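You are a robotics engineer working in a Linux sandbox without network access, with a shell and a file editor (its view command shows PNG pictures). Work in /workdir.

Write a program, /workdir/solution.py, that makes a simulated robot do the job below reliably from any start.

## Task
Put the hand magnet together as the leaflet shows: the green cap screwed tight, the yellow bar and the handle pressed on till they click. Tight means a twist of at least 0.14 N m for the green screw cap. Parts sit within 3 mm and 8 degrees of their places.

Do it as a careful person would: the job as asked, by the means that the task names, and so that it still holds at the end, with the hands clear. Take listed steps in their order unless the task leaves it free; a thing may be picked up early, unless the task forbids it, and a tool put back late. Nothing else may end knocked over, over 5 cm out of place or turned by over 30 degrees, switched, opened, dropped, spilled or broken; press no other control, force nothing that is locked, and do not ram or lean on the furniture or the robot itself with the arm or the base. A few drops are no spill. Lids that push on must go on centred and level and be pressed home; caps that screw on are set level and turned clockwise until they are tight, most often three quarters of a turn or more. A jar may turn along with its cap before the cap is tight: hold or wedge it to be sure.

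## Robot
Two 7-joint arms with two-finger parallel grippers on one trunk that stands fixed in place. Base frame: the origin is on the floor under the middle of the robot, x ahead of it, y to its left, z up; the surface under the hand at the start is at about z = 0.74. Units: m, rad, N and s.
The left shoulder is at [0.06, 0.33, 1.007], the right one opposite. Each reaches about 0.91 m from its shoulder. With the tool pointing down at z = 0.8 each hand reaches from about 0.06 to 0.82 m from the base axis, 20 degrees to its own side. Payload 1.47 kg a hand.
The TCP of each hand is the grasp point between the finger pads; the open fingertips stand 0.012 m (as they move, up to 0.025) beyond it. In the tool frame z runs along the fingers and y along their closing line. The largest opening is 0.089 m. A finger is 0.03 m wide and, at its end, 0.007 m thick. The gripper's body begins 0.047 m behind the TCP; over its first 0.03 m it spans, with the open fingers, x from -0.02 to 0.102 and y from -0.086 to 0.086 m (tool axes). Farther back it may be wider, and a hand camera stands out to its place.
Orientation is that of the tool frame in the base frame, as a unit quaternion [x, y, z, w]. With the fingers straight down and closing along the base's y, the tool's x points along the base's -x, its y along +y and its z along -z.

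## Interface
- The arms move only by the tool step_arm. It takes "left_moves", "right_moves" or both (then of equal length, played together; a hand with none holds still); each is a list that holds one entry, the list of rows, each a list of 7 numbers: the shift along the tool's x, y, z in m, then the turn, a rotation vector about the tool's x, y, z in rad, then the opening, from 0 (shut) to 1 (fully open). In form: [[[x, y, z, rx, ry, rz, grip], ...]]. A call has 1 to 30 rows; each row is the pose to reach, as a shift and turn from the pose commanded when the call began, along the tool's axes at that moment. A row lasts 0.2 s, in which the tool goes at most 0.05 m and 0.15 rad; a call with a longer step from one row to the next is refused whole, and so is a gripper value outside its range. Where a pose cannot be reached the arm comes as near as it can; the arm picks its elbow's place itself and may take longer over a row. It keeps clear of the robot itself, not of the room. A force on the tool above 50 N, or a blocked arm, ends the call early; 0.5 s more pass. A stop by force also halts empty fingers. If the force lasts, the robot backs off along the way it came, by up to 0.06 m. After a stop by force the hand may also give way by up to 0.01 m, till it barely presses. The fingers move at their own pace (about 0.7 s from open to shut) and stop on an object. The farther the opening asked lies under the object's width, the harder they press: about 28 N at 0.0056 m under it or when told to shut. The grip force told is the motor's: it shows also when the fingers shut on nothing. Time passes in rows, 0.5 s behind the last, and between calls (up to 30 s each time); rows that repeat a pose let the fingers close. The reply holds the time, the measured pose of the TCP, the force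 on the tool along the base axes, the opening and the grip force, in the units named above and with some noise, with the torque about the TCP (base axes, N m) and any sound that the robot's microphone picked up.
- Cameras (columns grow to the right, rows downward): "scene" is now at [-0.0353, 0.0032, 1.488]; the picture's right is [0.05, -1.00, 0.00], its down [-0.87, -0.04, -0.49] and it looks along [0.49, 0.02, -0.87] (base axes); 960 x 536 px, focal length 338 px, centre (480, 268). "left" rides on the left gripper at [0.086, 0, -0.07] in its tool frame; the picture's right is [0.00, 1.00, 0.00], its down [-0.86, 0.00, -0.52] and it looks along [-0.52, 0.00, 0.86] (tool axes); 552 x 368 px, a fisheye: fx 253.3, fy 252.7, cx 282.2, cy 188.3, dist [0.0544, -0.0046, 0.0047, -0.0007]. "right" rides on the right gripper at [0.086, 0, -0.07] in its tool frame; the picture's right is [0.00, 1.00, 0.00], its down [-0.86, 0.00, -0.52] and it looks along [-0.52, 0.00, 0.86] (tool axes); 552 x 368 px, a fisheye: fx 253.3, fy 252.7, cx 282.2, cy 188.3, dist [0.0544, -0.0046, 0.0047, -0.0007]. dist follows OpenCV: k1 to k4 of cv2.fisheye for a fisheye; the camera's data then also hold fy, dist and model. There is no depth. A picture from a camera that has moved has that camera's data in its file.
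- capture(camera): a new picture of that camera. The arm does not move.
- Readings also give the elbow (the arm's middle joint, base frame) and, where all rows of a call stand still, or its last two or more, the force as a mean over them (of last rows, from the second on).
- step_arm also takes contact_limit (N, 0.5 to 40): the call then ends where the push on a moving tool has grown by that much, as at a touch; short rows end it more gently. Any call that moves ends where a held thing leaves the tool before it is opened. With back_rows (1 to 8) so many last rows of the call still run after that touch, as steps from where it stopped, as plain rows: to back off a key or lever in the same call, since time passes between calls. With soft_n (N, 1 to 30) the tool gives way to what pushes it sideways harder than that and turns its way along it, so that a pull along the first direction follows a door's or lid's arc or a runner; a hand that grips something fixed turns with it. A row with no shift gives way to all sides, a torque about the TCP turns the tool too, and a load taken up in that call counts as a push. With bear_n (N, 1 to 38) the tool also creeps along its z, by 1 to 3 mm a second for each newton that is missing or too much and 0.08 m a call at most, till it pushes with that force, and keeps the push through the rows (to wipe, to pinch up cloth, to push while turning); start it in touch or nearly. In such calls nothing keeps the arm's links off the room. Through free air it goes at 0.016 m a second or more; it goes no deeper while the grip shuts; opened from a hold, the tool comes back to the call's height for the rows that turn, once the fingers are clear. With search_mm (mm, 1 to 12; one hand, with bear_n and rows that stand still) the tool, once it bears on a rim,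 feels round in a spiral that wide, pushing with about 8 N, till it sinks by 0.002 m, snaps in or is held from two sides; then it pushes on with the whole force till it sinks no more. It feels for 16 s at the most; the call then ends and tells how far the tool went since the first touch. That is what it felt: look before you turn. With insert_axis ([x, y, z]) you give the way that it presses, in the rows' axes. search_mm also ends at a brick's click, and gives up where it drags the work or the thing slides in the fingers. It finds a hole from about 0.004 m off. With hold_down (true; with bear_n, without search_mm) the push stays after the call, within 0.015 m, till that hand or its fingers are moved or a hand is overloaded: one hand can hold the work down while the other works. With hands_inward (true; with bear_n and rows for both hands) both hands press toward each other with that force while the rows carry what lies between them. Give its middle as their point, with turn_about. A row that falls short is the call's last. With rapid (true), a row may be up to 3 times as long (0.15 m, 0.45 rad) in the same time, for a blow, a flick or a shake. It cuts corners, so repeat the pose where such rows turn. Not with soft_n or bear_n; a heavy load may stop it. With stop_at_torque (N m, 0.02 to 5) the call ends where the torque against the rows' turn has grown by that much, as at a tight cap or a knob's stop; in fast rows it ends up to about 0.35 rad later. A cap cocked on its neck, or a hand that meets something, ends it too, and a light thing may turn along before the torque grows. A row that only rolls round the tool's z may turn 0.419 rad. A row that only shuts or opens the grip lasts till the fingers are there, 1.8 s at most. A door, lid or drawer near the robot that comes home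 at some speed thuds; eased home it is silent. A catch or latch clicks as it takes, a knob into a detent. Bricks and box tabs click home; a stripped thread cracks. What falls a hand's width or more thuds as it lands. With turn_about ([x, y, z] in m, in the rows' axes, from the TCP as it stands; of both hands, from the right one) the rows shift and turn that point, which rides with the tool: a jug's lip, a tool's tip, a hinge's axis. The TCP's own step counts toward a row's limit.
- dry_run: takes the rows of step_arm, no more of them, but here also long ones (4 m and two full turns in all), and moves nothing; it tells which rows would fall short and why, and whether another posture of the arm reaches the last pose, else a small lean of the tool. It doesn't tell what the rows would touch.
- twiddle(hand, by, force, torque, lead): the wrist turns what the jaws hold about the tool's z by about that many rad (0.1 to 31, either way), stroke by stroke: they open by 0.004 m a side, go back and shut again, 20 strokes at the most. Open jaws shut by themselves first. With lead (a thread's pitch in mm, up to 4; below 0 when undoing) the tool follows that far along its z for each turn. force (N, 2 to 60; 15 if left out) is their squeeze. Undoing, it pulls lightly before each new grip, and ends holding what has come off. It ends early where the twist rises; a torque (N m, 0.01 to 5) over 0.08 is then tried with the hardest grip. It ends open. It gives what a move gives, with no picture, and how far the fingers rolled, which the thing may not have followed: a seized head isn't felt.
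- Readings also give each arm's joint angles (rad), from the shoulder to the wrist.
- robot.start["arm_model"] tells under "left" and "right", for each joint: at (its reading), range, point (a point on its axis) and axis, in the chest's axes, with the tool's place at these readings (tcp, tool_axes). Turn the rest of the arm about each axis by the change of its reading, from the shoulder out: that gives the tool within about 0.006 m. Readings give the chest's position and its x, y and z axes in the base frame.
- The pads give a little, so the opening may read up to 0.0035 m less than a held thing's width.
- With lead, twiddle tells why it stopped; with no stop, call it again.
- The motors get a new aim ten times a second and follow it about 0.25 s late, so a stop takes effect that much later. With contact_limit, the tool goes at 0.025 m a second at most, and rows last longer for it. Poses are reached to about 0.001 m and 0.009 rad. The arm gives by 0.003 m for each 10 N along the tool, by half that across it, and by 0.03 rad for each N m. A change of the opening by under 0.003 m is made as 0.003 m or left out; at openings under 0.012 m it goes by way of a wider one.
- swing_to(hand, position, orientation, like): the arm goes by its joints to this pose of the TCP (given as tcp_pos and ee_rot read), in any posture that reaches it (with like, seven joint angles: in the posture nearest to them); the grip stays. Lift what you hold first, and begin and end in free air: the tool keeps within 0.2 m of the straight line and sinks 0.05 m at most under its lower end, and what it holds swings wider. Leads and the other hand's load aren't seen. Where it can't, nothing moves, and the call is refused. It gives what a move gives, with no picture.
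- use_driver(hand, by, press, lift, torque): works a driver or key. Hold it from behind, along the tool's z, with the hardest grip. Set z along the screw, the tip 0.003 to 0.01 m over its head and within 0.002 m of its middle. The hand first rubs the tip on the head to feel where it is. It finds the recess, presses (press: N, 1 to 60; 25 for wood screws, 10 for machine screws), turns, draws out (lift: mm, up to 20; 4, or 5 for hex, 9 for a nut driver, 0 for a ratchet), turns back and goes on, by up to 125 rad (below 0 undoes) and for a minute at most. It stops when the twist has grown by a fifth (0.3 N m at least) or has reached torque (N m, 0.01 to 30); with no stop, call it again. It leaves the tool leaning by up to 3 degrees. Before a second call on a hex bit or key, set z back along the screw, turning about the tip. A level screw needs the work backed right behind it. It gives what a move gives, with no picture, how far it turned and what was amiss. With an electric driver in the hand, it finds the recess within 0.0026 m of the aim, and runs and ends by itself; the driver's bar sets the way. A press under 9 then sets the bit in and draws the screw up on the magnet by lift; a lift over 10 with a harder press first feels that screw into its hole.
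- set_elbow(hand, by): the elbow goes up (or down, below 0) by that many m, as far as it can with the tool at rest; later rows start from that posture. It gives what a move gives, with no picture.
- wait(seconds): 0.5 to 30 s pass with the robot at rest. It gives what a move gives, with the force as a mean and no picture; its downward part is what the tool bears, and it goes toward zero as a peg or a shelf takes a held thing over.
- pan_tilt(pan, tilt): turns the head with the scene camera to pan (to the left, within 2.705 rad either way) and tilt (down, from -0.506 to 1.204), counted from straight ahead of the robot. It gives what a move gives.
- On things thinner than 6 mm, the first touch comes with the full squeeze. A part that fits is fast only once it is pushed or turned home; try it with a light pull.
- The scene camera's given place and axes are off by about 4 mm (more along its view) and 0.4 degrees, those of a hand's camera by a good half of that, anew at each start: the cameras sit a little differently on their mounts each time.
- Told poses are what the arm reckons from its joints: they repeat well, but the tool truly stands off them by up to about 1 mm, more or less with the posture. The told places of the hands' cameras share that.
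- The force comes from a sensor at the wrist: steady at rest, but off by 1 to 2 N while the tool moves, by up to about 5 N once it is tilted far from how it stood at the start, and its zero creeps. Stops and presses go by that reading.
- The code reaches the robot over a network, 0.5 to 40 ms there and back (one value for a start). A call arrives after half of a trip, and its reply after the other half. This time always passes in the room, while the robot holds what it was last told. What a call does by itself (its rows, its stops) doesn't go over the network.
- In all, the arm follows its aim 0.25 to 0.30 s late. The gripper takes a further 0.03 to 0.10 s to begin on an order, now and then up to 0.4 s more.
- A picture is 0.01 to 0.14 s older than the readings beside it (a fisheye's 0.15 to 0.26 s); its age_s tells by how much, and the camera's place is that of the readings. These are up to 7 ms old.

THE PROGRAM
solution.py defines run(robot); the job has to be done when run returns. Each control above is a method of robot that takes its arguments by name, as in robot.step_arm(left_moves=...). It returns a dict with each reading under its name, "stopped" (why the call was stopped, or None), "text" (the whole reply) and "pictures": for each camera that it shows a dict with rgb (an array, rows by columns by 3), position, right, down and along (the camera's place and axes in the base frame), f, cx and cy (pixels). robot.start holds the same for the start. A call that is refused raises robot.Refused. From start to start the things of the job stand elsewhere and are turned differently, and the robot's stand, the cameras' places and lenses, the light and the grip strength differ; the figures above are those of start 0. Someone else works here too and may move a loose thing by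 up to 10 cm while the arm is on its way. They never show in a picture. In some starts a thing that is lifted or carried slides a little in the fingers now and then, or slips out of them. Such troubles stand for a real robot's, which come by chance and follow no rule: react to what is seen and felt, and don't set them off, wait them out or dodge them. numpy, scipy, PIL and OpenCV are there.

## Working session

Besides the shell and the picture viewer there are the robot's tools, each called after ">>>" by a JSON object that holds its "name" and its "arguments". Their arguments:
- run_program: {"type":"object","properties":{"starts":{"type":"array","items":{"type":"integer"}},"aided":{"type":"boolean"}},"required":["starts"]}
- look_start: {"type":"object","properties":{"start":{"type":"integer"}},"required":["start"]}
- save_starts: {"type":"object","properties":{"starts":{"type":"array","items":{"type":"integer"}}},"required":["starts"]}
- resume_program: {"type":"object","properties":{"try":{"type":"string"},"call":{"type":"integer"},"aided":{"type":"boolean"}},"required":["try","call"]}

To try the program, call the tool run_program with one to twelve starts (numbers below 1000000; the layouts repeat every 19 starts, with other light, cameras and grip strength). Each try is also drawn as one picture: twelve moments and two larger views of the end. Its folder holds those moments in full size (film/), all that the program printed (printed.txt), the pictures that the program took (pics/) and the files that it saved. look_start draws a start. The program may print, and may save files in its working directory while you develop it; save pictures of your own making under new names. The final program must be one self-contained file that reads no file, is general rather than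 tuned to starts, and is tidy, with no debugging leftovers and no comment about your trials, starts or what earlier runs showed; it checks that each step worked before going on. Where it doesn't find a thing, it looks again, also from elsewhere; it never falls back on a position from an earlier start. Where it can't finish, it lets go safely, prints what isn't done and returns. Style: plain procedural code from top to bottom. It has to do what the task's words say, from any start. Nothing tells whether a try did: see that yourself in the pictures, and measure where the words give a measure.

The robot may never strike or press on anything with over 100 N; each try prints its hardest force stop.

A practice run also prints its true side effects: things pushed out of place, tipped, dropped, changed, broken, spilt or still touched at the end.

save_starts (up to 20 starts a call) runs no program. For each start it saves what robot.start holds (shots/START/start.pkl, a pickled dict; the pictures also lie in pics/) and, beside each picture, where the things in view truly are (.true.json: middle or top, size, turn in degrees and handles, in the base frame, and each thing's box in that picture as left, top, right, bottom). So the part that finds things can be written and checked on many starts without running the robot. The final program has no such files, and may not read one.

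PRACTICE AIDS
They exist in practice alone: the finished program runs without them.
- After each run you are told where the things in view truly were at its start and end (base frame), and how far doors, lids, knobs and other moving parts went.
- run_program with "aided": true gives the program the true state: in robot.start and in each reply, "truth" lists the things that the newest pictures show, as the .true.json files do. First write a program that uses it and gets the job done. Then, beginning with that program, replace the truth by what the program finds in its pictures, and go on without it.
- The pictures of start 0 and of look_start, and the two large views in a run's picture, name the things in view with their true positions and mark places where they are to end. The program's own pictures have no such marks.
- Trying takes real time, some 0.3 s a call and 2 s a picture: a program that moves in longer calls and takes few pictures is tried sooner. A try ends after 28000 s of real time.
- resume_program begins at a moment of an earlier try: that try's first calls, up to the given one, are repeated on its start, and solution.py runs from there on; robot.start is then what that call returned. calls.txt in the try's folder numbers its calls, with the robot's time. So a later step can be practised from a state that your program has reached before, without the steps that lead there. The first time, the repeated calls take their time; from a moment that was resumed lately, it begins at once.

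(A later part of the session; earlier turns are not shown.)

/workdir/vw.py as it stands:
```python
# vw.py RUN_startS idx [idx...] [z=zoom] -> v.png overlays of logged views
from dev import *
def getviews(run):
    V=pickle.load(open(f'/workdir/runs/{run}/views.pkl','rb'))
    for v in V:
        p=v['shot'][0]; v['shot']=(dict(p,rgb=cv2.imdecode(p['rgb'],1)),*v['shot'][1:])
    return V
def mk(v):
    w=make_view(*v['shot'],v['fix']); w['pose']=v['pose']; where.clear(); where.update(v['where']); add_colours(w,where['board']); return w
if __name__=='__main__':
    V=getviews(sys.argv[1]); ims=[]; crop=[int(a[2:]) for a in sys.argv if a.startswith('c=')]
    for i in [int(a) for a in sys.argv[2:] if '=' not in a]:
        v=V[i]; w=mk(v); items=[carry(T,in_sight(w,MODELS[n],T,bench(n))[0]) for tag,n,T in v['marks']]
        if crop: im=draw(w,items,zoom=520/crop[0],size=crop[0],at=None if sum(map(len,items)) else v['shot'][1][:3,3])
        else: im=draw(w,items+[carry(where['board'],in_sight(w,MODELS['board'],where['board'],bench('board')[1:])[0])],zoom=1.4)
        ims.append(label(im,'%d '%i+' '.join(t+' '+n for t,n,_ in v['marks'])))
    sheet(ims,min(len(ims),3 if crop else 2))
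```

```bash
cd /workdir && python digest.py 018 2>/dev/null | cut -c1-700
```

```text
--- 24 layout 5
   s:cap.77 s:han.72 s:rod.82 s:bar.69 s:mag.86 s:buf.76 s:spr.50
   ROD@39 [l 0/0] t788 sit.50
   MAGNET@68 [l 0/0] t826 ring1.0/0.0/-1.51
   BUFFER@93 [r 0/0] t827 ring1.0/0.0/-0.67
   SPRING@121 [l 0/90] there.41 t827 sit.54
   CAP@152 [l 8/15] s:cap.76 [l 1/15] hand0.27/0.70 hand0.24/0.61 t806 sit.70 cap814.8/0.5 TQ cap811.2/0.3
   BAR@243 [l 0/90 aside] s:bar.60 [r 0/90] t850 sit.64 h-90 h0 SNAP24
   HANDLE@322 [r 4/100] goal.39 t806 sit.66 h-75 h-1 SNAP24 END1050s
--- 26 layout 7
   s:cap.81 s:han.63 s:rod.82 s:bar.70 s:mag.85 s:buf.85 s:spr.61
   ROD@36 [r 0/0] t788 sit.52
   MAGNET@62 [l 0/0] t826 ring1.0/0.0/-1.49
   BUFFER@90 [r 0/0] t827 ring1.0/0.0/-0.43
   SPRING@118 [l 0/0] hand0.44/0.68 t827 sit.57
   CAP@146 [r 0/0] t807 sit.68 cap814.7/1.7 TQ cap811./1.3
   BAR@209 [l 0/90 aside] s:bar.61 [l 0/90] t856 t856 t851 sit.61 h89 h1 SNAP17
   HANDLE@302 [r 15/100] t805 sit.67 h-45 h0 SNAP17 END1074s
--- 29 layout 10
   s:cap.80 s:han.69 s:rod.78 s:bar.59 s:mag.84 s:buf.83 s:spr.72
   ROD@37 [l 0/0] t788 sit.50
   MAGNET@65 [l 0/0] hand0.54/0.65 t826 ring1.0/0.0/-1.83
   BUFFER@90 [l 0/0] t826 ring1.0/0.0/-0.78
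   SPRING@115 [l 0/0] t826 sit.60
   CAP@141 [l 0/0] hand0.51/0.68 t807 sit.73 cap814.9/1.4 TQ cap811.1/1.2
   BAR@202 [l 0/90] hand0.67/0.77 t851 sit.57 h-31 h-0 SNAP17
   HANDLE@248 [r 3/100] t805 sit.71 h-0 SNAP24 END948s
--- 30 layout 11
   s:cap.77 s:han.67 s:rod.68 s:bar.78 s:mag.86 s:buf.92 s:spr.60
   ROD@37 [l 53/45] hand0.46/0.61 hand0.45/0.64 t789 sit.51
   MAGNET@69 [l 0/0] t826 ring1.0/0.0/-1.60
   BUFFER@94 [r 0/0] t827 ring1.0/0.0/-1.02
   SPRING@121 [r 0/0] t827 sit.69
   CAP@147 [r 0/0] t846 t807 sit.72 cap814.7/0.3 TQ cap810.8/0.9
   BAR@214 [r 22/45] [l 12/75] [r 22/45] [l 12/75] [r 22/45] [l 10/60] [r 37/30] [l 22/45] t856 t856 t856 t857 t858 t857 t855 t857 t857 t857 t858 t855 hand0.47/0.55 t862 hand0.42/0.53 t857 s:bar.69 [r 0/90] goal.28 t858 goal.25 t858 goal.27 t859 goal.26 t858 goal.28 t858 goal.26 t858 goal.27 t858 goal.26 t860 goal.25 t859 goal.27 t859 goal.26 t859 goal.26 t859 goal.27 t859 goal.27 t859 s:bar.67 [r 0/90] goal.27 t858 goal.27 t858 goal.27 t858 goal.27 t858 goal.26 t858 goal.27 t858 goal.27 t858 goal.27 t858 goal.29 t858 goal.27 t858 goal.26 t858 goal.27 t858 goal.28 t858 goal.27 t858 RuntimeError: END1556s
--- 31 layout 12
   s:cap.82 s:han.23 s:rod.86 s:bar.71 s:mag.84 s:buf.76 s:spr.74
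   ROD@37 s:han.66 [l 0/0] t788 sit.49
   MAGNET@78 [l 3/15] t826 ring1.0/0.0/-1.80
   BUFFER@104 [l 0/0] t827 ring1.0/0.0/-0.70
   SPRING@129 [l 0/0] hand0.44/0.63 t827 sit.54
   CAP@155 [r 0/0] t807 sit.71 cap815.7/0.9 TQ cap812./1.0
   BAR@219 [l 0/90 aside] s:bar.66 [l 0/90] hand0.15/0.19 t855 hand0.16/0.25 hand0.05/0.69 goal.00 hand0.18/0.24 t855 hand0.17/0.24 t855 hand0.16/0.23 t855 hand0.15/0.21 t855 hand0.17/0.23 t855 hand0.17/0.23 t855 hand0.17/0.26 hand0.05/0.67 goal.00 hand0.19/0.34 STOP(in row 19 (left hand): the arm was blocked (hand on something outside)) t863 hand0.12/0.35 hand0.11/0.34 goal.06 hand0.10/0.71 goal.04 t845 sit.25 s:bar.07 s:bar.11 s:bar.19 s:bar.19 s:bar.13 s:bar.62 [l 3/90 aside] there.02 s:bar.45 [r 6/90 aside] there.19 s:bar.15 s:bar.14 s:bar.29 s:bar.14 s:bar.32 s:bar.41 s:bar.02 s:bar.16 s:bar.13 s:bar.21 s:bar.19 s:bar.47 [l 12/90] there.07 s:bar.18 s:bar.13 s:bar.22 s:bar.17 s:bar.28 s:
--- 32 layout 13
   s:cap.77 s:han.50 s:rod.72 s:bar.59 s:mag.83 s:buf.92 s:spr.56
   ROD@35 [l 0/0] t789 sit.46
   MAGNET@63 [l 0/0] STOP(in row 4 (left hand): the held thing left the tool; the commanded pose) LOST ring1.0/0.8/-0.60 s:mag.79 [l 0/0] hand0.56/0.68 t826 ring1.0/0.0/-1.21
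   BUFFER@117 [r 0/0] t826 ring1.0/0.0/-0.41
   SPRING@145 [l 0/0] there.42 t827 sit.51
   CAP@173 [r 0/0] t806 sit.65 cap814.9/1.7 TQ cap811./1.7
   BAR@238 [l 0/90] t850 sit.56 h-31 h-0 SNAP24
   HANDLE@289 [r 29/120 aside] s:han.68 [r 3/100] t805 sit.70 h-14 h-0 SNAP31 END1094s
--- 33 layout 14
   s:cap.77 s:han.67 s:rod.83 s:bar.60 s:mag.88 s:buf.91 s:spr.64
   ROD@36 [l 0/0] t788 sit.55
   MAGNET@64 [l 0/0] hand0.54/0.66 t826 ring1.0/0.0/-1.88
   BUFFER@89 [l 0/0] hand0.34/0.51 t827 ring1.0/0.0/-0.66
   SPRING@114 [l 0/0] t826 sit.66
   CAP@140 [r 11/0] t807 sit.65 cap815.6/1.0 TQ cap811.7/0.2
   BAR@203 [l 0/90] hand0.58/0.77 t851 sit.61 h-30 h0 SNAP31
   HANDLE@254 [r 3/100] t805 sit.68 h-16 h0 SNAP17 END969s
--- 34 layout 15
   s:cap.75 s:han.64 s:rod.78 s:bar.59 s:mag.85 s:buf.77 s:spr.47
   ROD@39 [l 0/0] STOP(in row 4 (left hand): the held thing left the tool; the commanded pose) LOST sit.04 s:rod.62 [l 54/45] hand0.47/0.56 hand0.46/0.58 t789 sit.44
   MAGNET@100 [l 0/0] t826 ring1.0/0.0/-1.18
   BUFFER@125 [l 19/15] t827 ring1.0/0.0/-0.52
   SPRING@151 [l 0/0] t826 sit.50
   CAP@177 [l 0/0] t807 sit.71 cap814.6/1.4 TQ cap810.9/1.3
   BAR@238 [r 15/75] hand0.58/0.70 t849 sit.61 h17 h0 SNAP17
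   HANDLE@289 [r 2/100] hand0.26/0.46 hand0.26/0.45 t817 hand0.25/0.45 t806 sit.65 h1 SNAP24 END1008s
--- 35 layout 16
   s:cap.80 s:han.67 s:rod.84 s:bar.67 s:mag.89 s:buf.81 s:spr.63
   ROD@37 [l 0/0] t788 sit.60
   MAGNET@65 [l 0/0] t826 ring1.0/0.0/-1.54
   BUFFER@90 [l 0/0] t826 ring1.0/0.0/-0.65
   SPRING@115 [r 0/0] t827 sit.66
   CAP@143 [r 0/0] t807 sit.69 cap814.9/1.7 TQ cap811.1/1.1
   BAR@204 [r 0/90] t850 sit.67 h15 h0 SNAP24
   HANDLE@252 [r 3/100] t817 t805 sit.70 h15 h-0 SNAP24 END926s
--- 36 layout 17
   s:cap.79 s:han.69 s:rod.77 s:bar.66 s:mag.80 s:buf.79 s:spr.64
   ROD@37 [r 0/0] t789 sit.51
   MAGNET@63 [l 0/0] goal.38 t826 ring1.0/0.0/-1.36
   BUFFER@91 [l 0/0] t827 ring1.0/0.0/-0.68
   SPRING@116 [l 0/0] hand0.44/0.68 t826 sit.55
   CAP@142 [l 0/0] t812 sit.65 cap815.2/0.6 TQ cap811.4/0.9
   BAR@203 [l 0/0] hand0.61/0.70 t855 hand0.59/0.71 t854 sit.61 h2 SNAP17
   HANDLE@242 [l 2/100] THUD STOP((left hand): the held thing left the tool; the commanded pose is now t) LOST sit.13 s:han.67 [l 3/100] hand0.25/0.53 hand0.19/0.56 t805 sit.65 h57 h0 SNAP31 END1004s
--- 37 layout 18
   s:cap.75 s:han.63 s:rod.75 s:bar.46 s:mag.80 s:buf.72 s:spr.60
   ROD@39 [l 15/15] hand0.66/0.75 t788 sit.49
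   MAGNET@67 [l 0/0] hand0.35/0.43 goal.37 hand0.39/0.72 hand0.38/0.43 t826 ring1.0/0.0/-1.26
   BUFFER@99 [r 0/0] t827 ring1.0/0.0/-0.45
   SPRING@127 [l 15/15] hand0.40/0.60 t827 sit.59
   CAP@156 [l 11/15] hand0.36/0.63 t807 sit.69 cap814.9/1.5 TQ cap810.9/1.4
   BAR@217 NOPLAN s:bar.54 [l 15/90 aside] s:bar.57 [l 0/90] hand0.16/0.70 t851 sit.51 h89 h-0 SNAP17
   HANDLE@314 [r 3/100] goal.14 t806 sit.69 h-59 h-1 SNAP31 END1108s
```

```bash
cd /workdir && sed -n '/===== bar/,$p' runs/018_start30/log.txt | grep -v "^  view " | cut -c1-250 | head -90
```

```text
===== bar after call 214 real 732s
PLAN bar right merit 20.1 pick lean 22 place lean 45 cam up 0.71 heading 435 open 0.057 depth 6.9 aside 12.0 hold 0.015 low 0.846 [ 0.25 -0.34 -0.09  2.87  0.4   0.86  0.35] [ 0.78 -0.09  0.1   2.51 -1.19  0.75  2.07]
    #215 374s step_arm right  [440.2 -68.2 863.2] F [0.1, -0.4, 0.5] T [0.05, 0.01, 0.0] w 0.0574 0.1   
    #216 375s step_arm right  [440.4 -68.2 909.9] F [-0.3, -0.2, 0.2] T [0.02, -0.04, 0.0] w 0.0566 0.1   
    #217 378s swing_to right  [ 372.6 -178.8  925.4] F [-0.4, -0.6, 0.4] T [0.07, -0.07, -0.01] w 0.0574 0.0   [ 0.4 -0.3 -0.   2.4  0.1  1.1 -0.9]
    #218 380s swing_to right  [ 281.2 -229.   919. ] F [0.1, -0.9, 0.7] T [0.09, -0.02, -0.02] w 0.0574 0.1   [ 0.2 -0.6 -0.1  2.7  0.3  1.2  0.5]
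    #219 381s step_arm right  [ 281.5 -229.5  814.5] F [0.1, -1.1, 0.5] T [0.12, -0.03, -0.03] w 0.0574 0.0   
there 0.52 bar [ 268.2 -218.5  750.1] tilt 66.3 yaw 54.5 ERR [ 2.2 -2.5  2.1] true tilt 90 yaw 65.0
    #222 386s step_arm right {'contact_limit': 4} [ 267.4 -220.6  771.5] F [0.1, -1.1, 0.8] T [0.11, -0.01, -0.02] w 0.0574 0.0   
there 0.62 bar [ 266.1 -216.7  748. ] tilt 66.3 yaw 49.9 ERR [ 0.1 -0.7 -0. ] true tilt 90 yaw 65.0
    #225 389s step_arm right  [ 277.6 -234.   813.4] F [-0.4, -1.1, 0.3] T [0.13, -0.06, -0.05] w 0.0574 0.1   
PLAN bar left merit 17.4 pick lean 12 place lean 75 cam up 0.97 heading 345 open 0.057 depth 3.4 aside -8.0 hold 0.015 low 0.846 [ 1.19  0.55  0.11  1.77 -0.36  0.8   0.81] [ 0.33  0.39  0.05  2.11  1.49  1.28 -2.47]
    #226 392s step_arm right  [ 277.1 -234.7  918.9] F [0.0, -1.3, 0.6] T [0.15, -0.03, -0.03] w 0.0574 0.0   
    #227 394s swing_to right  [ 304.3 -392.4  966.4] F [-0.2, -0.6, 0.4] T [0.08, -0.04, -0.01] w 0.0574 0.1   [-0.1 -0.7 -0.2  2.6  0.   1.3 -0.8]
    #228 397s swing_to right  [ 221.8 -550.5 1018.3] F [-0.1, -0.2, 0.3] T [0.03, -0.02, 0.0] w 0.0574 0.0   [-0.5 -0.8 -0.3  2.5 -0.2  1.4 -2.3]
    #229 399s step_arm left  [ 219.5  549.8 1020.5] F [-0.4, 0.1, 0.1] T [0.0, -0.06, -0.01] w 0.0578 0.1   
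    #230 402s swing_to left  [ 491.7  275.  1027.6] F [-0.5, 0.2, 0.0] T [0.01, -0.05, -0.02] w 0.0578 0.1   [ 0.3 -0.2 -0.1  2.1 -0.3  1.2 -0.8]
    #231 405s swing_to left  [ 261.7 -225.5  916.8] F [-0.3, -0.1, -0.3] T [0.05, -0.05, 0.0] w 0.0578 0.1   [ 1.2  0.4  0.1  1.7 -0.3  1.   0.7]
    #232 406s step_arm left  [ 262.4 -224.7  815.8] F [-0.7, 0.0, -0.1] T [0.04, -0.11, 0.0] w 0.0578 0.0   
there 0.49 bar [ 263.7 -216.3  747.8] tilt 66.3 yaw 63.1 ERR [-2.3 -0.3 -0.2] true tilt 90 yaw 65.0
PLAN bar right merit 18.7 pick lean 22 place lean 45 cam up 0.71 heading 435 open 0.057 depth 2.2 aside 8.0 hold 0.015 low 0.846 [ 0.25 -0.34 -0.09  2.87  0.39  0.87  0.33] [ 0.77 -0.11  0.1   2.51 -1.17  0.76  2.05]
    #235 411s step_arm left  [ 262.7 -224.7  917.9] F [-0.5, -0.1, -0.1] T [0.05, -0.08, -0.01] w 0.0578 0.0   
    #236 414s swing_to left  [ 495.8  276.  1028.1] F [-0.6, -0.4, 0.1] T [0.09, -0.08, -0.02] w 0.0578 0.1   [ 0.4 -0.2 -0.1  2.1 -0.3  1.2 -0.8]
    #237 416s swing_to left  [ 222.8  549.9 1021.2] F [-0.4, 0.2, 0.3] T [-0.01, -0.08, -0.01] w 0.0578 0.0   [-0.5 -0.8 -0.3  2.5 -0.2  1.4 -2.3]
    #238 419s swing_to right  [ 305.5 -393.2  966.1] F [-0.1, -0.8, 0.4] T [0.1, -0.02, -0.01] w 0.0574 0.0   [-0.1 -0.7 -0.2  2.6  0.   1.3 -0.9]
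    #239 421s swing_to right  [ 279.  -232.8  917.8] F [-0.1, -1.2, 0.9] T [0.12, -0.05, -0.04] w 0.0566 0.1   [ 0.2 -0.6 -0.1  2.7  0.3  1.3  0.5]
    #240 422s step_arm right  [ 280.1 -233.6  813.9] F [-0.1, -1.3, 0.8] T [0.14, -0.05, -0.04] w 0.0574 0.0   
there 0.59 bar [ 265.1 -216.2  747.2] tilt 66.3 yaw 53.0 ERR [-0.9 -0.2 -0.8] true tilt 90 yaw 65.0
PLAN bar left merit 16.8 pick lean 12 place lean 75 cam up 0.97 heading 390 open 0.057 depth 1.9 aside -0.0 hold 0.015 low 0.846 [ 1.19  0.54  0.11  1.79 -0.36  0.81  0.88] [ 0.44  0.54  0.14  2.56 -0.47 -1.24 -0.05]
    #243 427s step_arm right  [ 279.4 -233.4  918.4] F [0.1, -0.8, 0.5] T [0.08, -0.01, -0.02] w 0.0574 0.1   
    #244 429s swing_to right  [ 306.  -393.   967.2] F [0.0, -0.5, 0.8] T [0.04, -0.01, 0.0] w 0.0574 0.0   [-0.1 -0.7 -0.2  2.6  0.   1.3 -0.9]
    #245 431s swing_to right  [ 222.9 -549.7 1018.9] F [0.2, -1.1, 0.5] T [0.16, 0.02, 0.0] w 0.0574 0.1   [-0.5 -0.8 -0.3  2.5 -0.2  1.4 -2.3]
    #246 435s swing_to left  [ 490.8  276.4 1026.1] F [-0.4, 0.1, 0.0] T [0.03, -0.07, -0.01] w 0.0578 0.1   [ 0.3 -0.2 -0.1  2.1 -0.3  1.2 -0.7]
    #247 437s swing_to left  [ 256.6 -219.7  917.3] F [-0.2, -0.4, -0.1] T [0.09, -0.02, 0.01] w 0.0578 0.2   [ 1.2  0.4  0.2  1.7 -0.3  1.   0.8]
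    #248 439s step_arm left  [ 257.1 -219.7  815.8] F [-0.2, 0.0, 0.3] T [0.02, -0.03, -0.02] w 0.0578 0.0   
there 0.48 bar [ 263.4 -216.   747.2] tilt 66.3 yaw 63.0 ERR [-2.6  0.  -0.8] true tilt 90 yaw 65.0
PLAN bar right merit 16.4 pick lean 22 place lean 45 cam up 0.71 heading 435 open 0.057 depth 1.5 aside 8.0 hold 0.015 low 0.846 [ 0.25 -0.34 -0.09  2.87  0.39  0.87  0.33] [ 0.78 -0.11  0.1   2.51 -1.17  0.76  2.04]
    #251 444s step_arm left  [ 256.9 -218.9  917.5] F [-0.2, -0.2, -0.4] T [0.06, -0.05, 0.01] w 0.0578 0.0   
    #252 447s swing_to left  [ 490.1  275.  1026.8] F [-0.2, -0.3, -0.1] T [0.09, -0.03, 0.0] w 0.0578 0.1   [ 0.4 -0.2 -0.1  2.1 -0.3  1.2 -0.7]
    #253 450s swing_to left  [ 222.4  549.1 1021.2] F [0.1, -0.2, -0.3] T [0.06, -0.01, -0.01] w 0.0578 0.1   [-0.5 -0.8 -0.3  2.5 -0.2  1.4 -2.2]
    #254 452s swing_to right  [ 306.3 -393.1  966.6] F [0.0, -0.7, 1.1] T [0.07, -0.01, 0.0] w 0.0574 0.0   [-0.1 -0.7 -0.2  2.6  0.   1.3 -0.9]
    #255 455s swing_to right  [ 279.6 -233.4  918.5] F [-0.1, -1.4, 0.6] T [0.16, -0.04, -0.05] w 0.0574 0.1   [ 0.2 -0.6 -0.1  2.7  0.3  1.3  0.5]
    #256 456s step_arm right  [ 279.7 -233.2  813.5] F [0.0, -0.9, 0.9] T [0.08, -0.03, -0.03] w 0.0566 0.0   
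there 0.58 bar [ 264.7 -215.9  746.8] tilt 66.3 yaw 53.8 ERR [-1.3  0.1 -1.2] true tilt 90 yaw 65.0
PLAN bar left merit 16.2 pick lean 10 place lean 60 cam up 0.87 heading 390 open 0.057 depth 3.5 aside 12.0 hold 0.015 low 0.846 [ 1.16  0.69  0.11  1.48 -0.13  1.14  0.69] [ 0.46  0.32  0.1   2.59 -0.56 -0.83  0.11]
    #259 460s step_arm right  [ 279.3 -233.4  919. ] F [-0.4, -0.8, 0.7] T [0.08, -0.08, -0.04] w 0.0574 0.0   
    #260 462s swing_to right  [ 306.  -393.7  966.8] F [0.4, -0.1, 0.8] T [-0.01, 0.05, 0.02] w 0.0574 0.1   [-0.1 -0.7 -0.2  2.6  0.   1.3 -0.9]
    #261 465s swing_to right  [ 223.3 -550.2 1018.6] F [0.3, -0.1, 0.1] T [0.02, 0.05, 0.01] w 0.0574 0.2   [-0.5 -0.8 -0.3  2.5 -0.2  1.4 -2.3]
    #262 468s swing_to left  [ 494.1  269.5 1042.3] F [-0.7, 0.3, 0.0] T [-0.02, -0.1, -0.03] w 0.0578 0.1   [ 0.3 -0.1 -0.1  1.9 -0.2  1.4 -0.8]
    #263 471s swing_to left  [ 261.2 -222.4  916.8] F [-0.3, -0.1, -0.2] T [0.03, -0.04, -0.03] w 0.0578 0.0   [ 1.2  0.6  0.1  1.3 -0.1  1.4  0.7]
    #264 474s step_arm left  [ 260.1 -223.   814.6] F [-0.4, -0.1, -0.1] T [0.02, -0.06, -0.04] w 0.0578 0.1   
there 0.47 bar [ 263.3 -215.7  746.5] tilt 66.3 yaw 61.2 ERR [-2.7  0.3 -1.5] true tilt 90 yaw 65.0
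    #267 478s step_arm left {'contact_limit': 4} [ 259.5 -215.9  770. ] F [-0.3, -0.2, 0.1] T [0.04, -0.05, -0.03] w 0.0578 0.0   
there 0.47 bar [ 263.7 -215.8  746.1] tilt 66.3 yaw 55.7 ERR [-2.3  0.2 -1.9] true tilt 90 yaw 65.0
    #270 481s step_arm left  [ 259.9 -223.5  814.7] F [-0.3, -0.1, -0.3] T [0.04, -0.04, -0.03] w 0.0578 0.0   
PLAN bar right merit 15.3 pick lean 37 place lean 30 cam up -0.50 heading 435 open 0.057 depth 1.0 aside -12.0 hold 0.015 low 0.846 [ 0.13 -0.08 -0.13  2.69  0.49  1.07 -2.94] [ 0.7  -0.13  0.09  2.46 -0.74  0.68 -1.53]
    #271 484s step_arm left  [ 259.8 -223.3  915.9] F [-0.3, 0.2, -0.4] T [0.01, -0.05, -0.04] w 0.0578 0.0   
    #272 487s swing_to left  [ 494.1  268.5 1042.5] F [-0.3, -0.4, -0.3] T [0.08, -0.05, -0.04] w 0.0578 0.2   [ 0.4 -0.1 -0.2  1.9 -0.2  1.4 -0.7]
    #273 489s swing_to left  [ 222.   549.2 1021.9] F [-0.6, -0.2, -0.1] T [0.05, -0.11, -0.02] w 0.0578 0.0   [-0.5 -0.8 -0.3  2.5 -0.2  1.4 -2.2]
    #274 491s swing_to right  [ 289.6 -241.6  920.1] F [-0.5, -1.9, 1.1] T [0.14, -0.13, -0.14] w 0.0574 0.0   [ 0.1 -0.4 -0.2  2.6  0.4  1.4 -2.8]
    #275 492s step_arm right  [ 289.5 -241.9  808.3] F [0.0, -1.5, 0.9] T [0.11, -0.09, -0.08] w 0.0574 0.0   
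there 0.49 bar [ 265.4 -216.   746. ] tilt 66.3 yaw 65.9 ERR [-0.6  0.  -2. ] true tilt 90 yaw 65.0
PLAN bar left merit 15.6 pick lean 22 place lean 45 cam up -0.71 heading 105 open 0.057 depth 1.7 aside -12.0 hold 0.015 low 0.846 [ 1.09  0.97  0.1   0.99  0.07  1.54 -2.39] [ 1.02  0.25  0.09  2.07 -1.05  0.96 -1.08]
    #278 496s step_arm right  [ 289.1 -241.8  921.5] F [-0.4, -1.1, 0.2] T [0.1, -0.07, -0.08] w 0.0566 0.1   
    #279 498s swing_to right  [ 224.1 -548.9 1022.8] F [0.2, 0.0, 0.1] T [0.0, 0.03, 0.01] w 0.0574 0.1   [-0.5 -0.8 -0.3  2.5 -0.2  1.4 -2.3]
    #280 501s swing_to left  [ 518.4  261.7 1072.3] F [-0.7, -0.2, -0.6] T [0.04, -0.1, -0.04] w 0.0578 0.1   [ 0.2  0.1 -0.   1.6 -0.1  1.6 -2.3]
    #281 503s swing_to left  [ 278.5 -231.   919.3] F [-0.7, -0.2, 0.0] T [0.03, -0.11, -0.06] w 0.0578 0.0   [ 1.1  1.   0.1  0.7  0.1  1.8 -2.4]
    #282 504s step_arm left  [ 279.  -230.7  814.4] F [-0.9, -0.1, -0.1] T [0.0, -0.14, -0.07] w 0.0578 0.0   
there 0.53 bar [ 266.3 -216.5  745.9] tilt 66.4 yaw 68.2 ERR [ 0.3 -0.5 -2.1] true tilt 90 yaw 65.0
    #285 510s step_arm left {'contact_limit': 4} [ 267.1 -220.1  773.1] F [-0.4, 0.0, 0.2] T [0.0, -0.08, -0.04] w 0.0578 0.1   
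there 0.53 bar [ 267.4 -216.9  745.8] tilt 66.4 yaw 68.5 ERR [ 1.4 -0.9 -2.2] true tilt 90 yaw 65.0
    #288 512s step_arm left  [ 267.2 -220.1  773.4] F [-0.4, -0.1, 0.2] T [0.01, -0.08, -0.04] w 0.0578 0.0   
    #289 513s step_arm left  [ 267.3 -220.1  773.5] F [-0.5, -0.2, 0.4] T [0.03, -0.1, -0.05] w 0.0437 28.0   
    #290 515s step_arm left  [ 266.  -219.8  927.4] F [-0.7, -0.1, 0.2] T [0.02, -0.12, -0.05] w 0.0437 27.8   
    #291 517s swing_to left  [ 382.4 -138.6  919. ] F [-0.6, -0.2, 0.1] T [0.08, -0.06, -0.03] w 0.0437 28.1   [ 1.   0.5  0.1  1.5 -0.5  1.4 -1.7]
    #292 518s swing_to left  [415.9 -76.4 923.5] F [-0.3, -0.6, -0.1] T [0.17, -0.01, 0.08] w 0.0437 27.7   [ 1.   0.2  0.1  2.1 -1.   1.  -1.1]
    #293 519s step_arm left  [415.7 -76.6 903.9] F [-0.8, -0.6, 0.2] T [0.16, -0.03, 0.07] w 0.0437 27.7   
in hand bar [0.45 0.52] [-0.2 -0.1  0. ][ 0.   0.2 -0. ] [-2.6 -1.1  2.8][0.2 4.1 0.1]
held bar [438.1 -70.6 892.5] tilt 0.0 yaw 104.7 ERR [0.1 0.4 1.5] true tilt 24 yaw 96.0
goal 0.46 rod [446.6 -68.  807. ] tilt 0.0 yaw 119.8 ERR [4.6 1.  0. ] true tilt 0 yaw 166.0
    #296 521s step_arm left  [424.3 -73.9 901.6] F [-0.9, -0.6, -0.2] T [0.17, -0.09, 0.06] w 0.0437 27.3   
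    #297 522s step_arm left {'contact_limit': 4} [424.3 -73.8 894.9] F [-0.5, -0.2, -0.1] T [0.14, -0.05, 0.04] w 0.0433 28.0   
    #298 526s step_arm left {'contact_limit': 3} [424.2 -74.1 877.5] F [-0.5, -0.3, 0.4] T [0.19, -0.04, 0.07] w 0.0433 27.8  stopped in row 15 (left hand): the force on the tool changed by as much as was asked; the commanded pose now l 
thread bar 0.0 0.0 foot 0.8563 low 0.8460
    #299 526s step_arm left  [424.  -73.8 902.5] F [-0.5, -0.2, -0.5] T [0.15, -0.09, 0.03] w 0.0433 28.1   
in hand bar [0.48 0.49] [-0.2 -0.1  0.1][ 0.   0.1 -0. ] [-2.5 -1.   2.3][-0.1  0.5  0.1]
held bar [446.5 -67.9 891.1] tilt 0.2 yaw 104.7 ERR [0.5 0.1 2.1] true tilt 24 yaw 96.0
goal 0.46 rod [447.1 -68.  807. ] tilt 0.0 yaw 119.8 ERR [5.1 1.  0. ] true tilt 0 yaw 166.0
    #302 528s step_arm left  [424.8 -73.8 902.4] F [-0.4, -0.4, -0.3] T [0.16, -0.05, 0.06] w 0.0433 27.8   
    #303 529s step_arm left {'contact_limit': 4} [424.8 -74.1 895.5] F [-0.5, -0.5, -0.4] T [0.18, -0.1, 0.07] w 0.0433 28.2   
```

View /workdir/runs/018_start30/film.png

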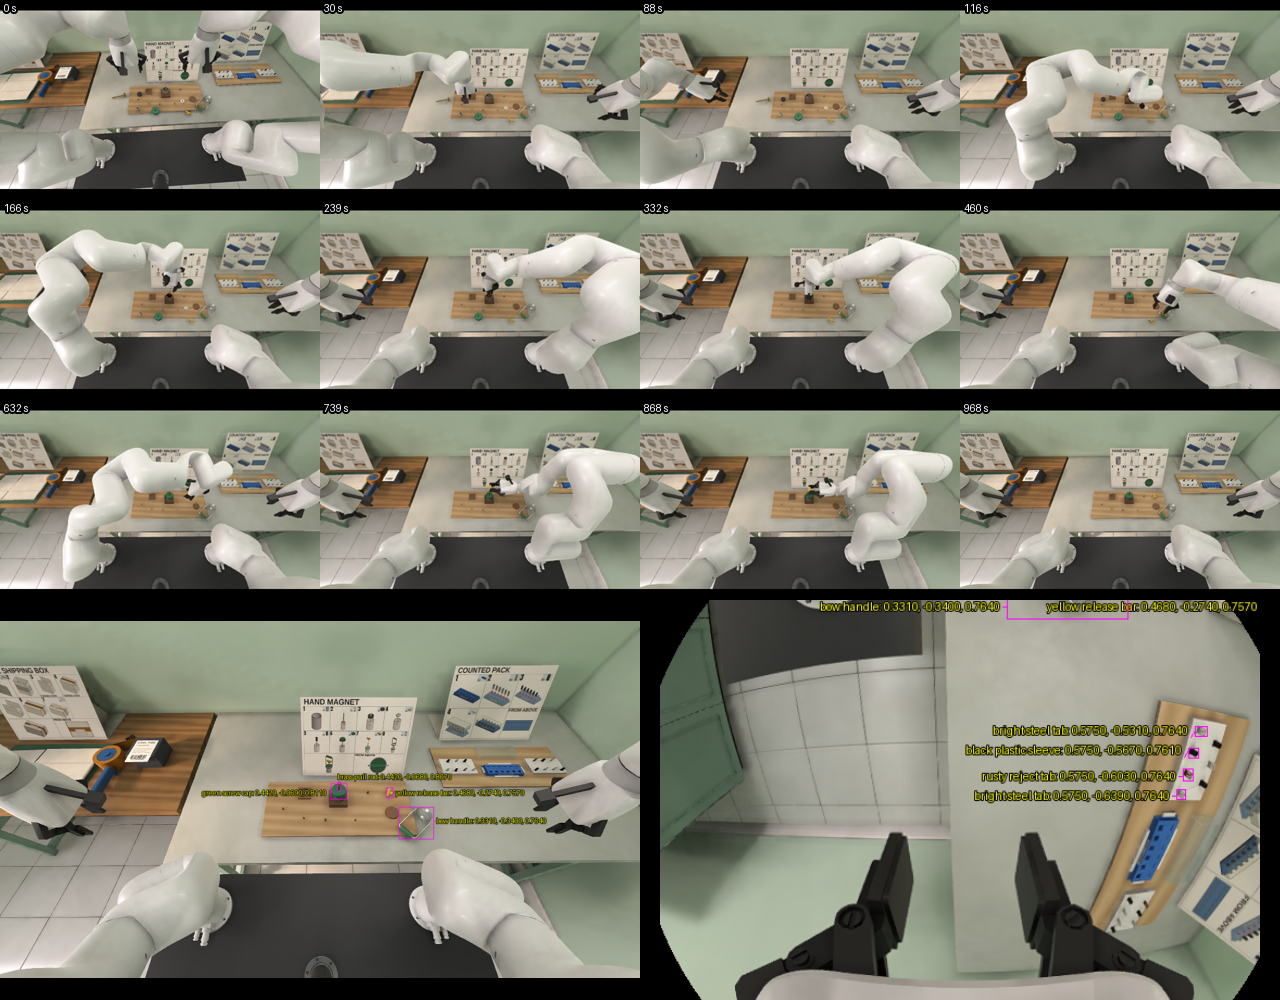

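```bash
cd /workdir && export OMP_NUM_THREADS=1; sed -n '/===== bar/,$p' runs/018_start30/log.txt | grep -B3 "^goal" | grep "^goal\|^  view\|^held" | cut -c1-150 | awk 'NR<7 || (NR>42 && NR<58)'; grep -n "search.*bar" runs/018_start30/log.txt
```

```text
  view 43 left drift [-2.05 -0.44  0.04] [-0.14 -0.08  0.07] board 0.76 n 375
held bar [438.1 -70.6 892.5] tilt 0.0 yaw 104.7 ERR [0.1 0.4 1.5] true tilt 24 yaw 96.0
goal 0.46 rod [446.6 -68.  807. ] tilt 0.0 yaw 119.8 ERR [4.6 1.  0. ] true tilt 0 yaw 166.0
  view 44 left drift [-2.13 -0.48  0.17] [-0.13 -0.09  0.06] board 0.78 n 333
held bar [446.5 -67.9 891.1] tilt 0.2 yaw 104.7 ERR [0.5 0.1 2.1] true tilt 24 yaw 96.0
goal 0.46 rod [447.1 -68.  807. ] tilt 0.0 yaw 119.8 ERR [5.1 1.  0. ] true tilt 0 yaw 166.0
  view 57 left drift [-2.13 -0.42  0.12] [-0.12 -0.1   0.06] board 0.76 n 343
held bar [442.4 -68.4 891.7] tilt 4.2 yaw 105.0 ERR [-0.6 -0.4  1.7] true tilt 21 yaw 97.0
goal 0.46 rod [444.4 -68.7 807. ] tilt 0.0 yaw 119.8 ERR [2.4 0.3 0. ] true tilt 0 yaw 166.0
  view 58 left drift [-2.06 -0.43  0.  ] [-0.12 -0.09  0.05] board 0.78 n 357
held bar [443.9 -69.6 891.8] tilt 0.1 yaw 104.9 ERR [-0.1  0.4  1.8] true tilt 25 yaw 97.0
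goal 0.50 rod [447.3 -67.7 807. ] tilt 0.0 yaw 119.8 ERR [5.3 1.3 0. ] true tilt 0 yaw 166.0
  view 65 right drift [ 0.33 -1.79 -0.23] [ 0.08  0.17 -0.35] board 0.67 n 175
held bar [441.1 -68.9 890.8] tilt 0.4 yaw -179.9 ERR [-0.9 -0.9 -0.2] true tilt 1 yaw -180.0
goal 0.28 rod [447.9 -69.  807. ] tilt 0.0 yaw 119.8 ERR [ 5.9 -0.   0. ] true tilt 0 yaw 166.0
  view 66 right drift [ 0.01 -1.98 -0.18] [ 0.12  0.06 -0.32] board 0.66 n 180
held bar [447.4 -68.3 890.7] tilt 0.2 yaw 179.9 ERR [-1.6 -1.3 -0.3] true tilt 0 yaw -180.0
goal 0.25 rod [447.8 -69.  807. ] tilt 0.0 yaw 119.8 ERR [ 5.8 -0.   0. ] true tilt 0 yaw 166.0
  view 67 right drift [ 0.17 -1.95 -0.15] [ 0.09  0.1  -0.33] board 0.66 n 181
held bar [447.2 -67.8 890.4] tilt 0.2 yaw 179.9 ERR [-0.8 -0.8  0.4] true tilt 0 yaw -180.0
goal 0.27 rod [448.1 -69.1 807. ] tilt 0.0 yaw 119.8 ERR [ 6.1 -0.1  0. ] true tilt 0 yaw 166.0
31:search 0.78 bar [ 269.7 -216.   750.7] tilt 66.3 yaw 61.2 ERR [-1.3  0.  -0.3] true tilt 70 yaw 61.0
487:search 0.69 bar [ 382.5 -178.   757.4] tilt 90.0 yaw -23.3 ERR [-1.5  0.   0.4] true tilt 90 yaw -24.0
647:search 0.67 bar [ 403.6 -182.   757.4] tilt 90.0 yaw 66.8 ERR [-2.4  0.   0.4] true tilt 90 yaw 66.0
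```

```bash
cd /workdir && sed -n '/===== bar/,$p' runs/018_start31/log.txt | grep -v "^    #.*\(swing_to\)" | cut -c1-210 | head -48
```

```text
===== bar after call 219 real 739s
PLAN bar left merit 15.2 pick lean 0 place lean 90 cam up -0.00 heading -999 open 0.036 depth 6.9 aside 0.0 hold 0.010 low 0.876 [ 0.66  0.04  0.05  2.51 -0.    0.6   0.66] None
    #220 391s step_arm right  [539.   80.3 907.7] F [0.0, -0.4, -0.1] T [0.08, 0.0, 0.01] w 0.0673 0.0   
    #223 396s step_arm left  [ 219.1  549.2 1018.9] F [-0.4, -0.6, -0.7] T [0.09, -0.06, 0.01] w 0.0356 0.1   
    #226 402s step_arm left  [360.6  71.4 810.5] F [-0.4, -0.4, -0.5] T [0.04, -0.07, 0.02] w 0.0356 0.1   
  view 34 left drift [-1.41 -0.08  0.28] [-0.04 -0.08 -0.04] board 0.66 n 143
there 0.69 bar [359.6  72.3 748.4] tilt 90.1 yaw -2.8 ERR [-0.4 -0.7  0.4] true tilt 90 yaw -3.0
    #229 407s step_arm left {'contact_limit': 4} [361.1  71.9 766.3] F [-0.2, -0.6, -1.3] T [0.09, -0.03, 0.02] w 0.0356 0.0   
  view 35 left drift [-1.12 -0.08  0.73] [-0.03 -0.08 -0.01] board 0.70 n 105
there 0.49 bar [359.4  72.6 748.4] tilt 90.2 yaw -2.8 ERR [-0.6 -0.4  0.4] true tilt 90 yaw -3.0
    #232 409s step_arm left  [361.   71.8 766.4] F [-0.2, -0.6, -1.0] T [0.09, -0.02, 0.02] w 0.0356 0.1   
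    #233 410s step_arm left  [361.   71.8 766.4] F [-0.1, -0.6, -1.0] T [0.08, 0.0, 0.02] w 0.0201 28.0   
    #234 412s step_arm left  [361.3  72.5 915.5] F [-0.6, -0.6, -1.4] T [0.1, -0.09, 0.02] w 0.0201 27.7   
    #236 416s step_arm left  [511.9 -35.4 800. ] F [0.2, 0.0, -1.1] T [0.0, 0.04, 0.01] w 0.0201 27.9   
    #237 420s step_arm left {'contact_limit': 3} [512.5 -35.7 775.6] F [-0.4, -0.4, -0.4] T [0.09, -0.07, 0.02] w 0.0195 28.0  stopped in row 15 (left hand): the force on the tool changed by as much as was aske
    #238 421s step_arm left  [512.4 -35.7 775.6] F [0.1, -0.5, -0.3] T [0.08, 0.02, 0.02] w 0.0271 0.0   
    #239 422s step_arm left  [511.8 -35.7 821. ] F [0.2, -0.5, -1.3] T [0.08, 0.03, 0.02] w 0.0271 0.1   
    #240 424s step_arm left  [511.6 -36.  912.4] F [-0.4, -0.4, -0.6] T [0.07, -0.06, 0.01] w 0.0271 0.1   
    #243 430s step_arm right  [ 220.1 -548.6 1020.3] F [0.2, -0.3, 0.2] T [0.05, 0.04, 0.0] w 0.0205 0.0   
    #248 438s step_arm right  [509.1 -34.1 929.6] F [0.4, -0.7, -0.2] T [0.11, 0.05, 0.01] w 0.0205 0.0   
    #251 442s step_arm right  [509.6 -34.  929.7] F [0.2, -0.5, 0.3] T [0.08, 0.03, 0.01] w 0.0205 0.0   
    #254 446s step_arm right  [509.2 -34.2 929.5] F [0.3, -0.6, -0.1] T [0.1, 0.04, 0.0] w 0.0205 0.1   
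  view 36 right drift [-1.34 -0.53 -0.27] [ 0.14 -0.02  0.06] board 0.80 n 512
  view 37 right drift [-0.96 -0.07 -0.15] [-0.02  0.16  0.12] board 0.74 n 275
  view 38 right drift [-1.26 -1.1  -0.29] [ 0.23  0.12 -0.03] board 0.76 n 599
  view 39 right drift [-0.41 -0.54 -0.07] [0.16 0.2  0.06] board 0.74 n 354
search 0.66 bar [512.  -36.  757.9] tilt 90.0 yaw -93.3 ERR [ 0.  -1.   0.9] true tilt 90 yaw -93.0
PLAN bar left merit 20.5 pick lean 0 place lean 90 cam up 1.00 heading 120 open 0.057 depth 7.0 aside 0.0 hold 0.015 low 0.846 [ 0.66  0.53  0.03  1.76 -0.02  0.85 -2.5 ] [ 1.02  0.54 -0.03  2.12 -1.62  1.53  2
    #259 461s step_arm left  [ 221.2  549.8 1019.8] F [-0.2, -0.3, -1.6] T [0.04, -0.02, 0.02] w 0.0571 0.0   
    #262 468s step_arm left  [508.9 -35.4 819.3] F [0.1, -0.7, -0.9] T [0.11, 0.03, 0.02] w 0.0571 0.0   
  view 40 left drift [-1.32 -1.68  0.12] [ 0.14  0.   -0.05] board 0.71 n 403
neighbour handle 0.59
there 0.68 bar [511.9 -36.  757.9] tilt 90.0 yaw -93.2 ERR [-0.1 -1.   0.9] true tilt 90 yaw -93.0
    #265 472s step_arm left {'contact_limit': 4} [508.5 -34.2 774.3] F [-0.1, -0.4, -0.6] T [0.06, 0.0, 0.01] w 0.0571 0.1   
  view 41 left drift [-1.35 -1.11 -0.81] [ 0.18 -0.28 -0.52] board 0.63 n 237
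there 0.64 bar [511.5 -35.6 757.3] tilt 90.0 yaw -93.3 ERR [-0.5 -0.6  0.3] true tilt 90 yaw -93.0
    #268 474s step_arm left  [508.6 -34.3 774.6] F [0.0, -0.3, -0.8] T [0.05, 0.01, 0.01] w 0.0571 0.0   
    #269 476s step_arm left  [508.6 -34.2 774.7] F [0.1, -0.3, -0.7] T [0.05, 0.03, 0.02] w 0.0419 27.4   
    #270 477s step_arm left  [509.1 -33.  914.5] F [-0.1, -0.7, -1.2] T [0.12, 0.0, 0.01] w 0.0419 27.4   
    #275 487s step_arm left  [526.9  73.1 895.5] F [-0.6, -0.5, -1.3] T [0.11, -0.12, 0.04] w 0.0419 27.5   
  view 42 left drift [-1.34 -0.55 -0.95] [ 0.08  0.04 -0.04] board 0.73 n 132
in hand bar [0.15 0.19] [-1.   0.  -0.8][-0.  -0.2  0. ] [-16.5   0.1  11.6][-0.3 35.8 -0.6]
held bar [539.   80.7 889.4] tilt 0.5 yaw 120.7 ERR [-6.  -2.3 -3.6] true tilt 1 yaw 121.0
goal 0.52 rod [541.9  79.8 807. ] tilt 0.0 yaw -164.9 ERR [-0.1 -1.2  0. ] true tilt 0 yaw 101.0
    #278 489s step_arm left  [530.3  72.3 898. ] F [-0.4, 0.1, -1.1] T [0.09, -0.1, -0.02] w 0.0419 28.0   
    #279 490s step_arm left {'contact_limit': 4} [529.8  72.5 889.7] F [-0.5, 0.1, -0.5] T [0.05, -0.01, -0.02] w 0.0419 27.8   
    #280 493s step_arm left {'contact_limit': 3} [530.3  72.1 871.9] F [-0.9, -0.1, -0.1] T [0.06, -0.04, -0.02] w 0.0419 27.8  stopped in row 16 (left hand): the force on the tool changed by as much as was ask
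thread bar 0.0 0.0 foot 0.8557 low 0.8460
```

```bash
cd /workdir && export OMP_NUM_THREADS=1; python vw.py 018_start30 43 58 65 c=200 && cp v.png v1.png && python vw.py 018_start31 42 43 44 c=200 && python -c "
import cv2,numpy as np
a=cv2.imread('v1.png');b=cv2.imread('v.png');cv2.imwrite('v.png',np.vstack([a,b]))";  sed -n '/===== bar/,$p' runs/018_start31/log.txt | grep "^in hand\|^held\|^goal\|^thread\|blocked\|^sitting" | cut -c1-190 | head -60 | tail -56
```

```text
in hand bar [0.15 0.19] [-1.   0.  -0.8][-0.  -0.2  0. ] [-16.5   0.1  11.6][-0.3 35.8 -0.6]
held bar [539.   80.7 889.4] tilt 0.5 yaw 120.7 ERR [-6.  -2.3 -3.6] true tilt 1 yaw 121.0
goal 0.52 rod [541.9  79.8 807. ] tilt 0.0 yaw -164.9 ERR [-0.1 -1.2  0. ] true tilt 0 yaw 101.0
thread bar 0.0 0.0 foot 0.8557 low 0.8460
in hand bar [0.16 0.25] [-0.9  0.  -0.7][-0.  -0.3  0. ] [-17.5   0.5  12.6][-0.2 35.4  0.1]
held bar [555.7  87.6 874.9] tilt 35.5 yaw 120.0 ERR [  8.7   4.6 -19.1] true tilt 1 yaw 120.0
goal 0.53 rod [542.1  79.8 807. ] tilt 0.0 yaw -164.9 ERR [ 0.1 -1.2  0. ] true tilt 0 yaw 101.0
in hand bar [0.05 0.69] [-0. -0. -0.][-0.   0.1  0. ] [2.8 1.  3.5][ 0.  -2.4 -0.2]
held bar [522.8  68.2 914.2] tilt 37.8 yaw 120.3 ERR [-0.2 -1.8  0.2] true tilt 34 yaw 120.0
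goal 0.00 rod [542.1  79.8 807. ] tilt 0.0 yaw -164.9 ERR [ 0.1 -1.2  0. ] true tilt 0 yaw 101.0
in hand bar [0.18 0.24] [-1.   0.  -0.9][-0.  -0.3  0. ] [-16.4   0.6  11.6][-0.2 34.9  0.1]
held bar [538.2  79.1 886.8] tilt 1.9 yaw 120.4 ERR [-5.8 -2.9 -4.2] true tilt 3 yaw 120.0
goal 0.55 rod [542.1  80.1 807. ] tilt 0.0 yaw -164.9 ERR [ 0.1 -0.9  0. ] true tilt 0 yaw 101.0
thread bar 0.0 0.0 foot 0.8555 low 0.8460
in hand bar [0.17 0.24] [-0.9  0.  -0.7][-0.  -0.3  0. ] [-17.1   0.3  12.4][-0.1 35.1  0.4]
held bar [542.6  79.7 890.5] tilt 0.2 yaw 120.1 ERR [-5.4 -2.3 -3.5] true tilt 1 yaw 120.0
goal 0.58 rod [542.2  79.9 807. ] tilt 0.0 yaw -164.9 ERR [ 0.2 -1.1  0. ] true tilt 0 yaw 101.0
thread bar 0.0011 0.0 foot 0.8555 low 0.8460
in hand bar [0.16 0.23] [-0.9  0.  -0.7][-0.  -0.2  0. ] [-16.9   0.5  11.9][-0.1 35.4  0.2]
held bar [542.8  79.8 890.4] tilt 0.2 yaw 120.1 ERR [-5.2 -2.2 -3.6] true tilt 1 yaw 120.0
goal 0.57 rod [542.2  79.9 807. ] tilt 0.0 yaw -164.9 ERR [ 0.2 -1.1  0. ] true tilt 0 yaw 101.0
thread bar -0.0011 0.0 foot 0.8555 low 0.8460
in hand bar [0.15 0.21] [-0.9  0.  -0.8][-0.  -0.2  0. ] [-16.3  -0.1  11.3][ 0.1 35.1  0.2]
held bar [542.6  80.1 890.4] tilt 0.2 yaw 120.1 ERR [-5.4 -1.9 -3.6] true tilt 1 yaw 120.0
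goal 0.58 rod [542.3  79.8 807. ] tilt 0.0 yaw -164.9 ERR [ 0.3 -1.2  0. ] true tilt 0 yaw 101.0
thread bar 0.0 0.0011 foot 0.8555 low 0.8460
in hand bar [0.17 0.23] [-0.8  0.  -0.7][-0.  -0.3  0. ] [-12.1   0.8   8.5][-0.3 35.4 -0.2]
held bar [542.5  80.6 890.8] tilt 0.2 yaw 120.1 ERR [-5.5 -2.4 -3.2] true tilt 1 yaw 120.0
goal 0.56 rod [542.3  80.  807. ] tilt 0.0 yaw -164.9 ERR [ 0.3 -1.   0. ] true tilt 0 yaw 101.0
thread bar 0.0 -0.0011 foot 0.8556 low 0.8460
in hand bar [0.17 0.23] [-0.9 -0.  -0.7][-0.  -0.3  0. ] [-16.1   0.   11.8][-0.4 35.6 -0. ]
held bar [542.3  79.6 890.8] tilt 0.3 yaw 120.1 ERR [-5.7 -2.4 -3.2] true tilt 1 yaw 120.0
goal 0.57 rod [542.2  79.8 807. ] tilt 0.0 yaw -164.9 ERR [ 0.2 -1.2  0. ] true tilt 0 yaw 101.0
thread bar 0.0022 0.0 foot 0.8556 low 0.8460
in hand bar [0.17 0.26] [-0.9  0.  -0.8][-0.  -0.2  0. ] [-17.6   0.1  12.6][ 0.  35.2  0.4]
held bar [557.1  88.4 875.1] tilt 35.3 yaw 120.3 ERR [  8.1   5.4 -18.9] true tilt 1 yaw 120.0
goal 0.52 rod [542.1  79.9 807. ] tilt 0.0 yaw -164.9 ERR [ 0.1 -1.1  0. ] true tilt 0 yaw 101.0
in hand bar [0.05 0.67] [0.1 0.  0.2][ 0.   0.2 -0. ] [2.8 1.1 3.5][ 0.1 -3.4 -0.1]
held bar [522.3  68.5 914.2] tilt 38.6 yaw 120.5 ERR [-0.7 -1.5  0.2] true tilt 34 yaw 120.0
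goal 0.00 rod [542.2  79.9 807. ] tilt 0.0 yaw -164.9 ERR [ 0.2 -1.1  0. ] true tilt 0 yaw 101.0
in hand bar [0.19 0.34] [-0.7  0.  -0.6][-0.  -0.2  0. ] [-5.6  0.7  2.3][  0.  -19.9  -0.6]
held bar [539.9  80.3 882.9] tilt 16.3 yaw 120.4 ERR [-4.1 -2.7 -8.1] true tilt 4 yaw 120.0
goal 0.55 rod [542.3  79.9 807. ] tilt 0.0 yaw -164.9 ERR [ 0.3 -1.1 -0. ] true tilt 0 yaw 101.0
    #336 561s step_arm left {'contact_limit': 3} [529.2  72.5 878. ] F [-0.9, -0.3, -1.0] T [0.08, -0.03, -0.01] w 0.0419 27.9  stopped in row 19 (left hand): the arm was blocked (hand on so
thread bar -0.0022 0.0 foot 0.8639 low 0.8460
in hand bar [0.12 0.35] [-0.5  0.  -0.5][-0. -0.  0.] [-15.1   0.4  11.2][ 0.  34.7 -0.1]
held bar [556.5  88.6 887.1] tilt 54.9 yaw 120.0 ERR [ 11.5   7.6 -11.9] true tilt 21 yaw 120.0
goal 0.47 rod [543.1  80.3 807. ] tilt 0.0 yaw -164.9 ERR [ 1.1 -0.7  0. ] true tilt 0 yaw 101.0
in hand bar [0.11 0.34] [ 0.1 -0.   0.1][0.  0.1 0. ] [ 18.7   1.  -17.6][ 0.3 33.2  0.3]
held bar [518.6  65.5 935.4] tilt 1.2 yaw 120.0 ERR [-5.4 -3.5 24.4] true tilt 33 yaw 120.0
goal 0.06 rod [546.   78.7 807. ] tilt 0.0 yaw -164.9 ERR [ 4.  -2.3  0. ] true tilt 0 yaw 101.0
in hand bar [0.1  0.71] [-0.7  0.  -0.8][ 0.   0.1 -0. ] [3.  1.1 3.7][ 0.1 -2.1 -0.1]
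held bar [531.8  75.8 868.5] tilt 34.9 yaw 120.4 ERR [11.8  4.8  0.5] true tilt 32 yaw 120.0
goal 0.04 rod [543.   80.2 807. ] tilt 0.0 yaw -164.9 ERR [21.   9.2 -3. ] true tilt 9 yaw 104.0
thread bar 0.00143 0.00143 foot 0.8453 low 0.8460
sitting 0.25 bar [538.1  75.1 855. ] tilt 0.4 yaw 115.5 ERR [ 4.1  0.1 23. ] true tilt 6 yaw 115.0
```

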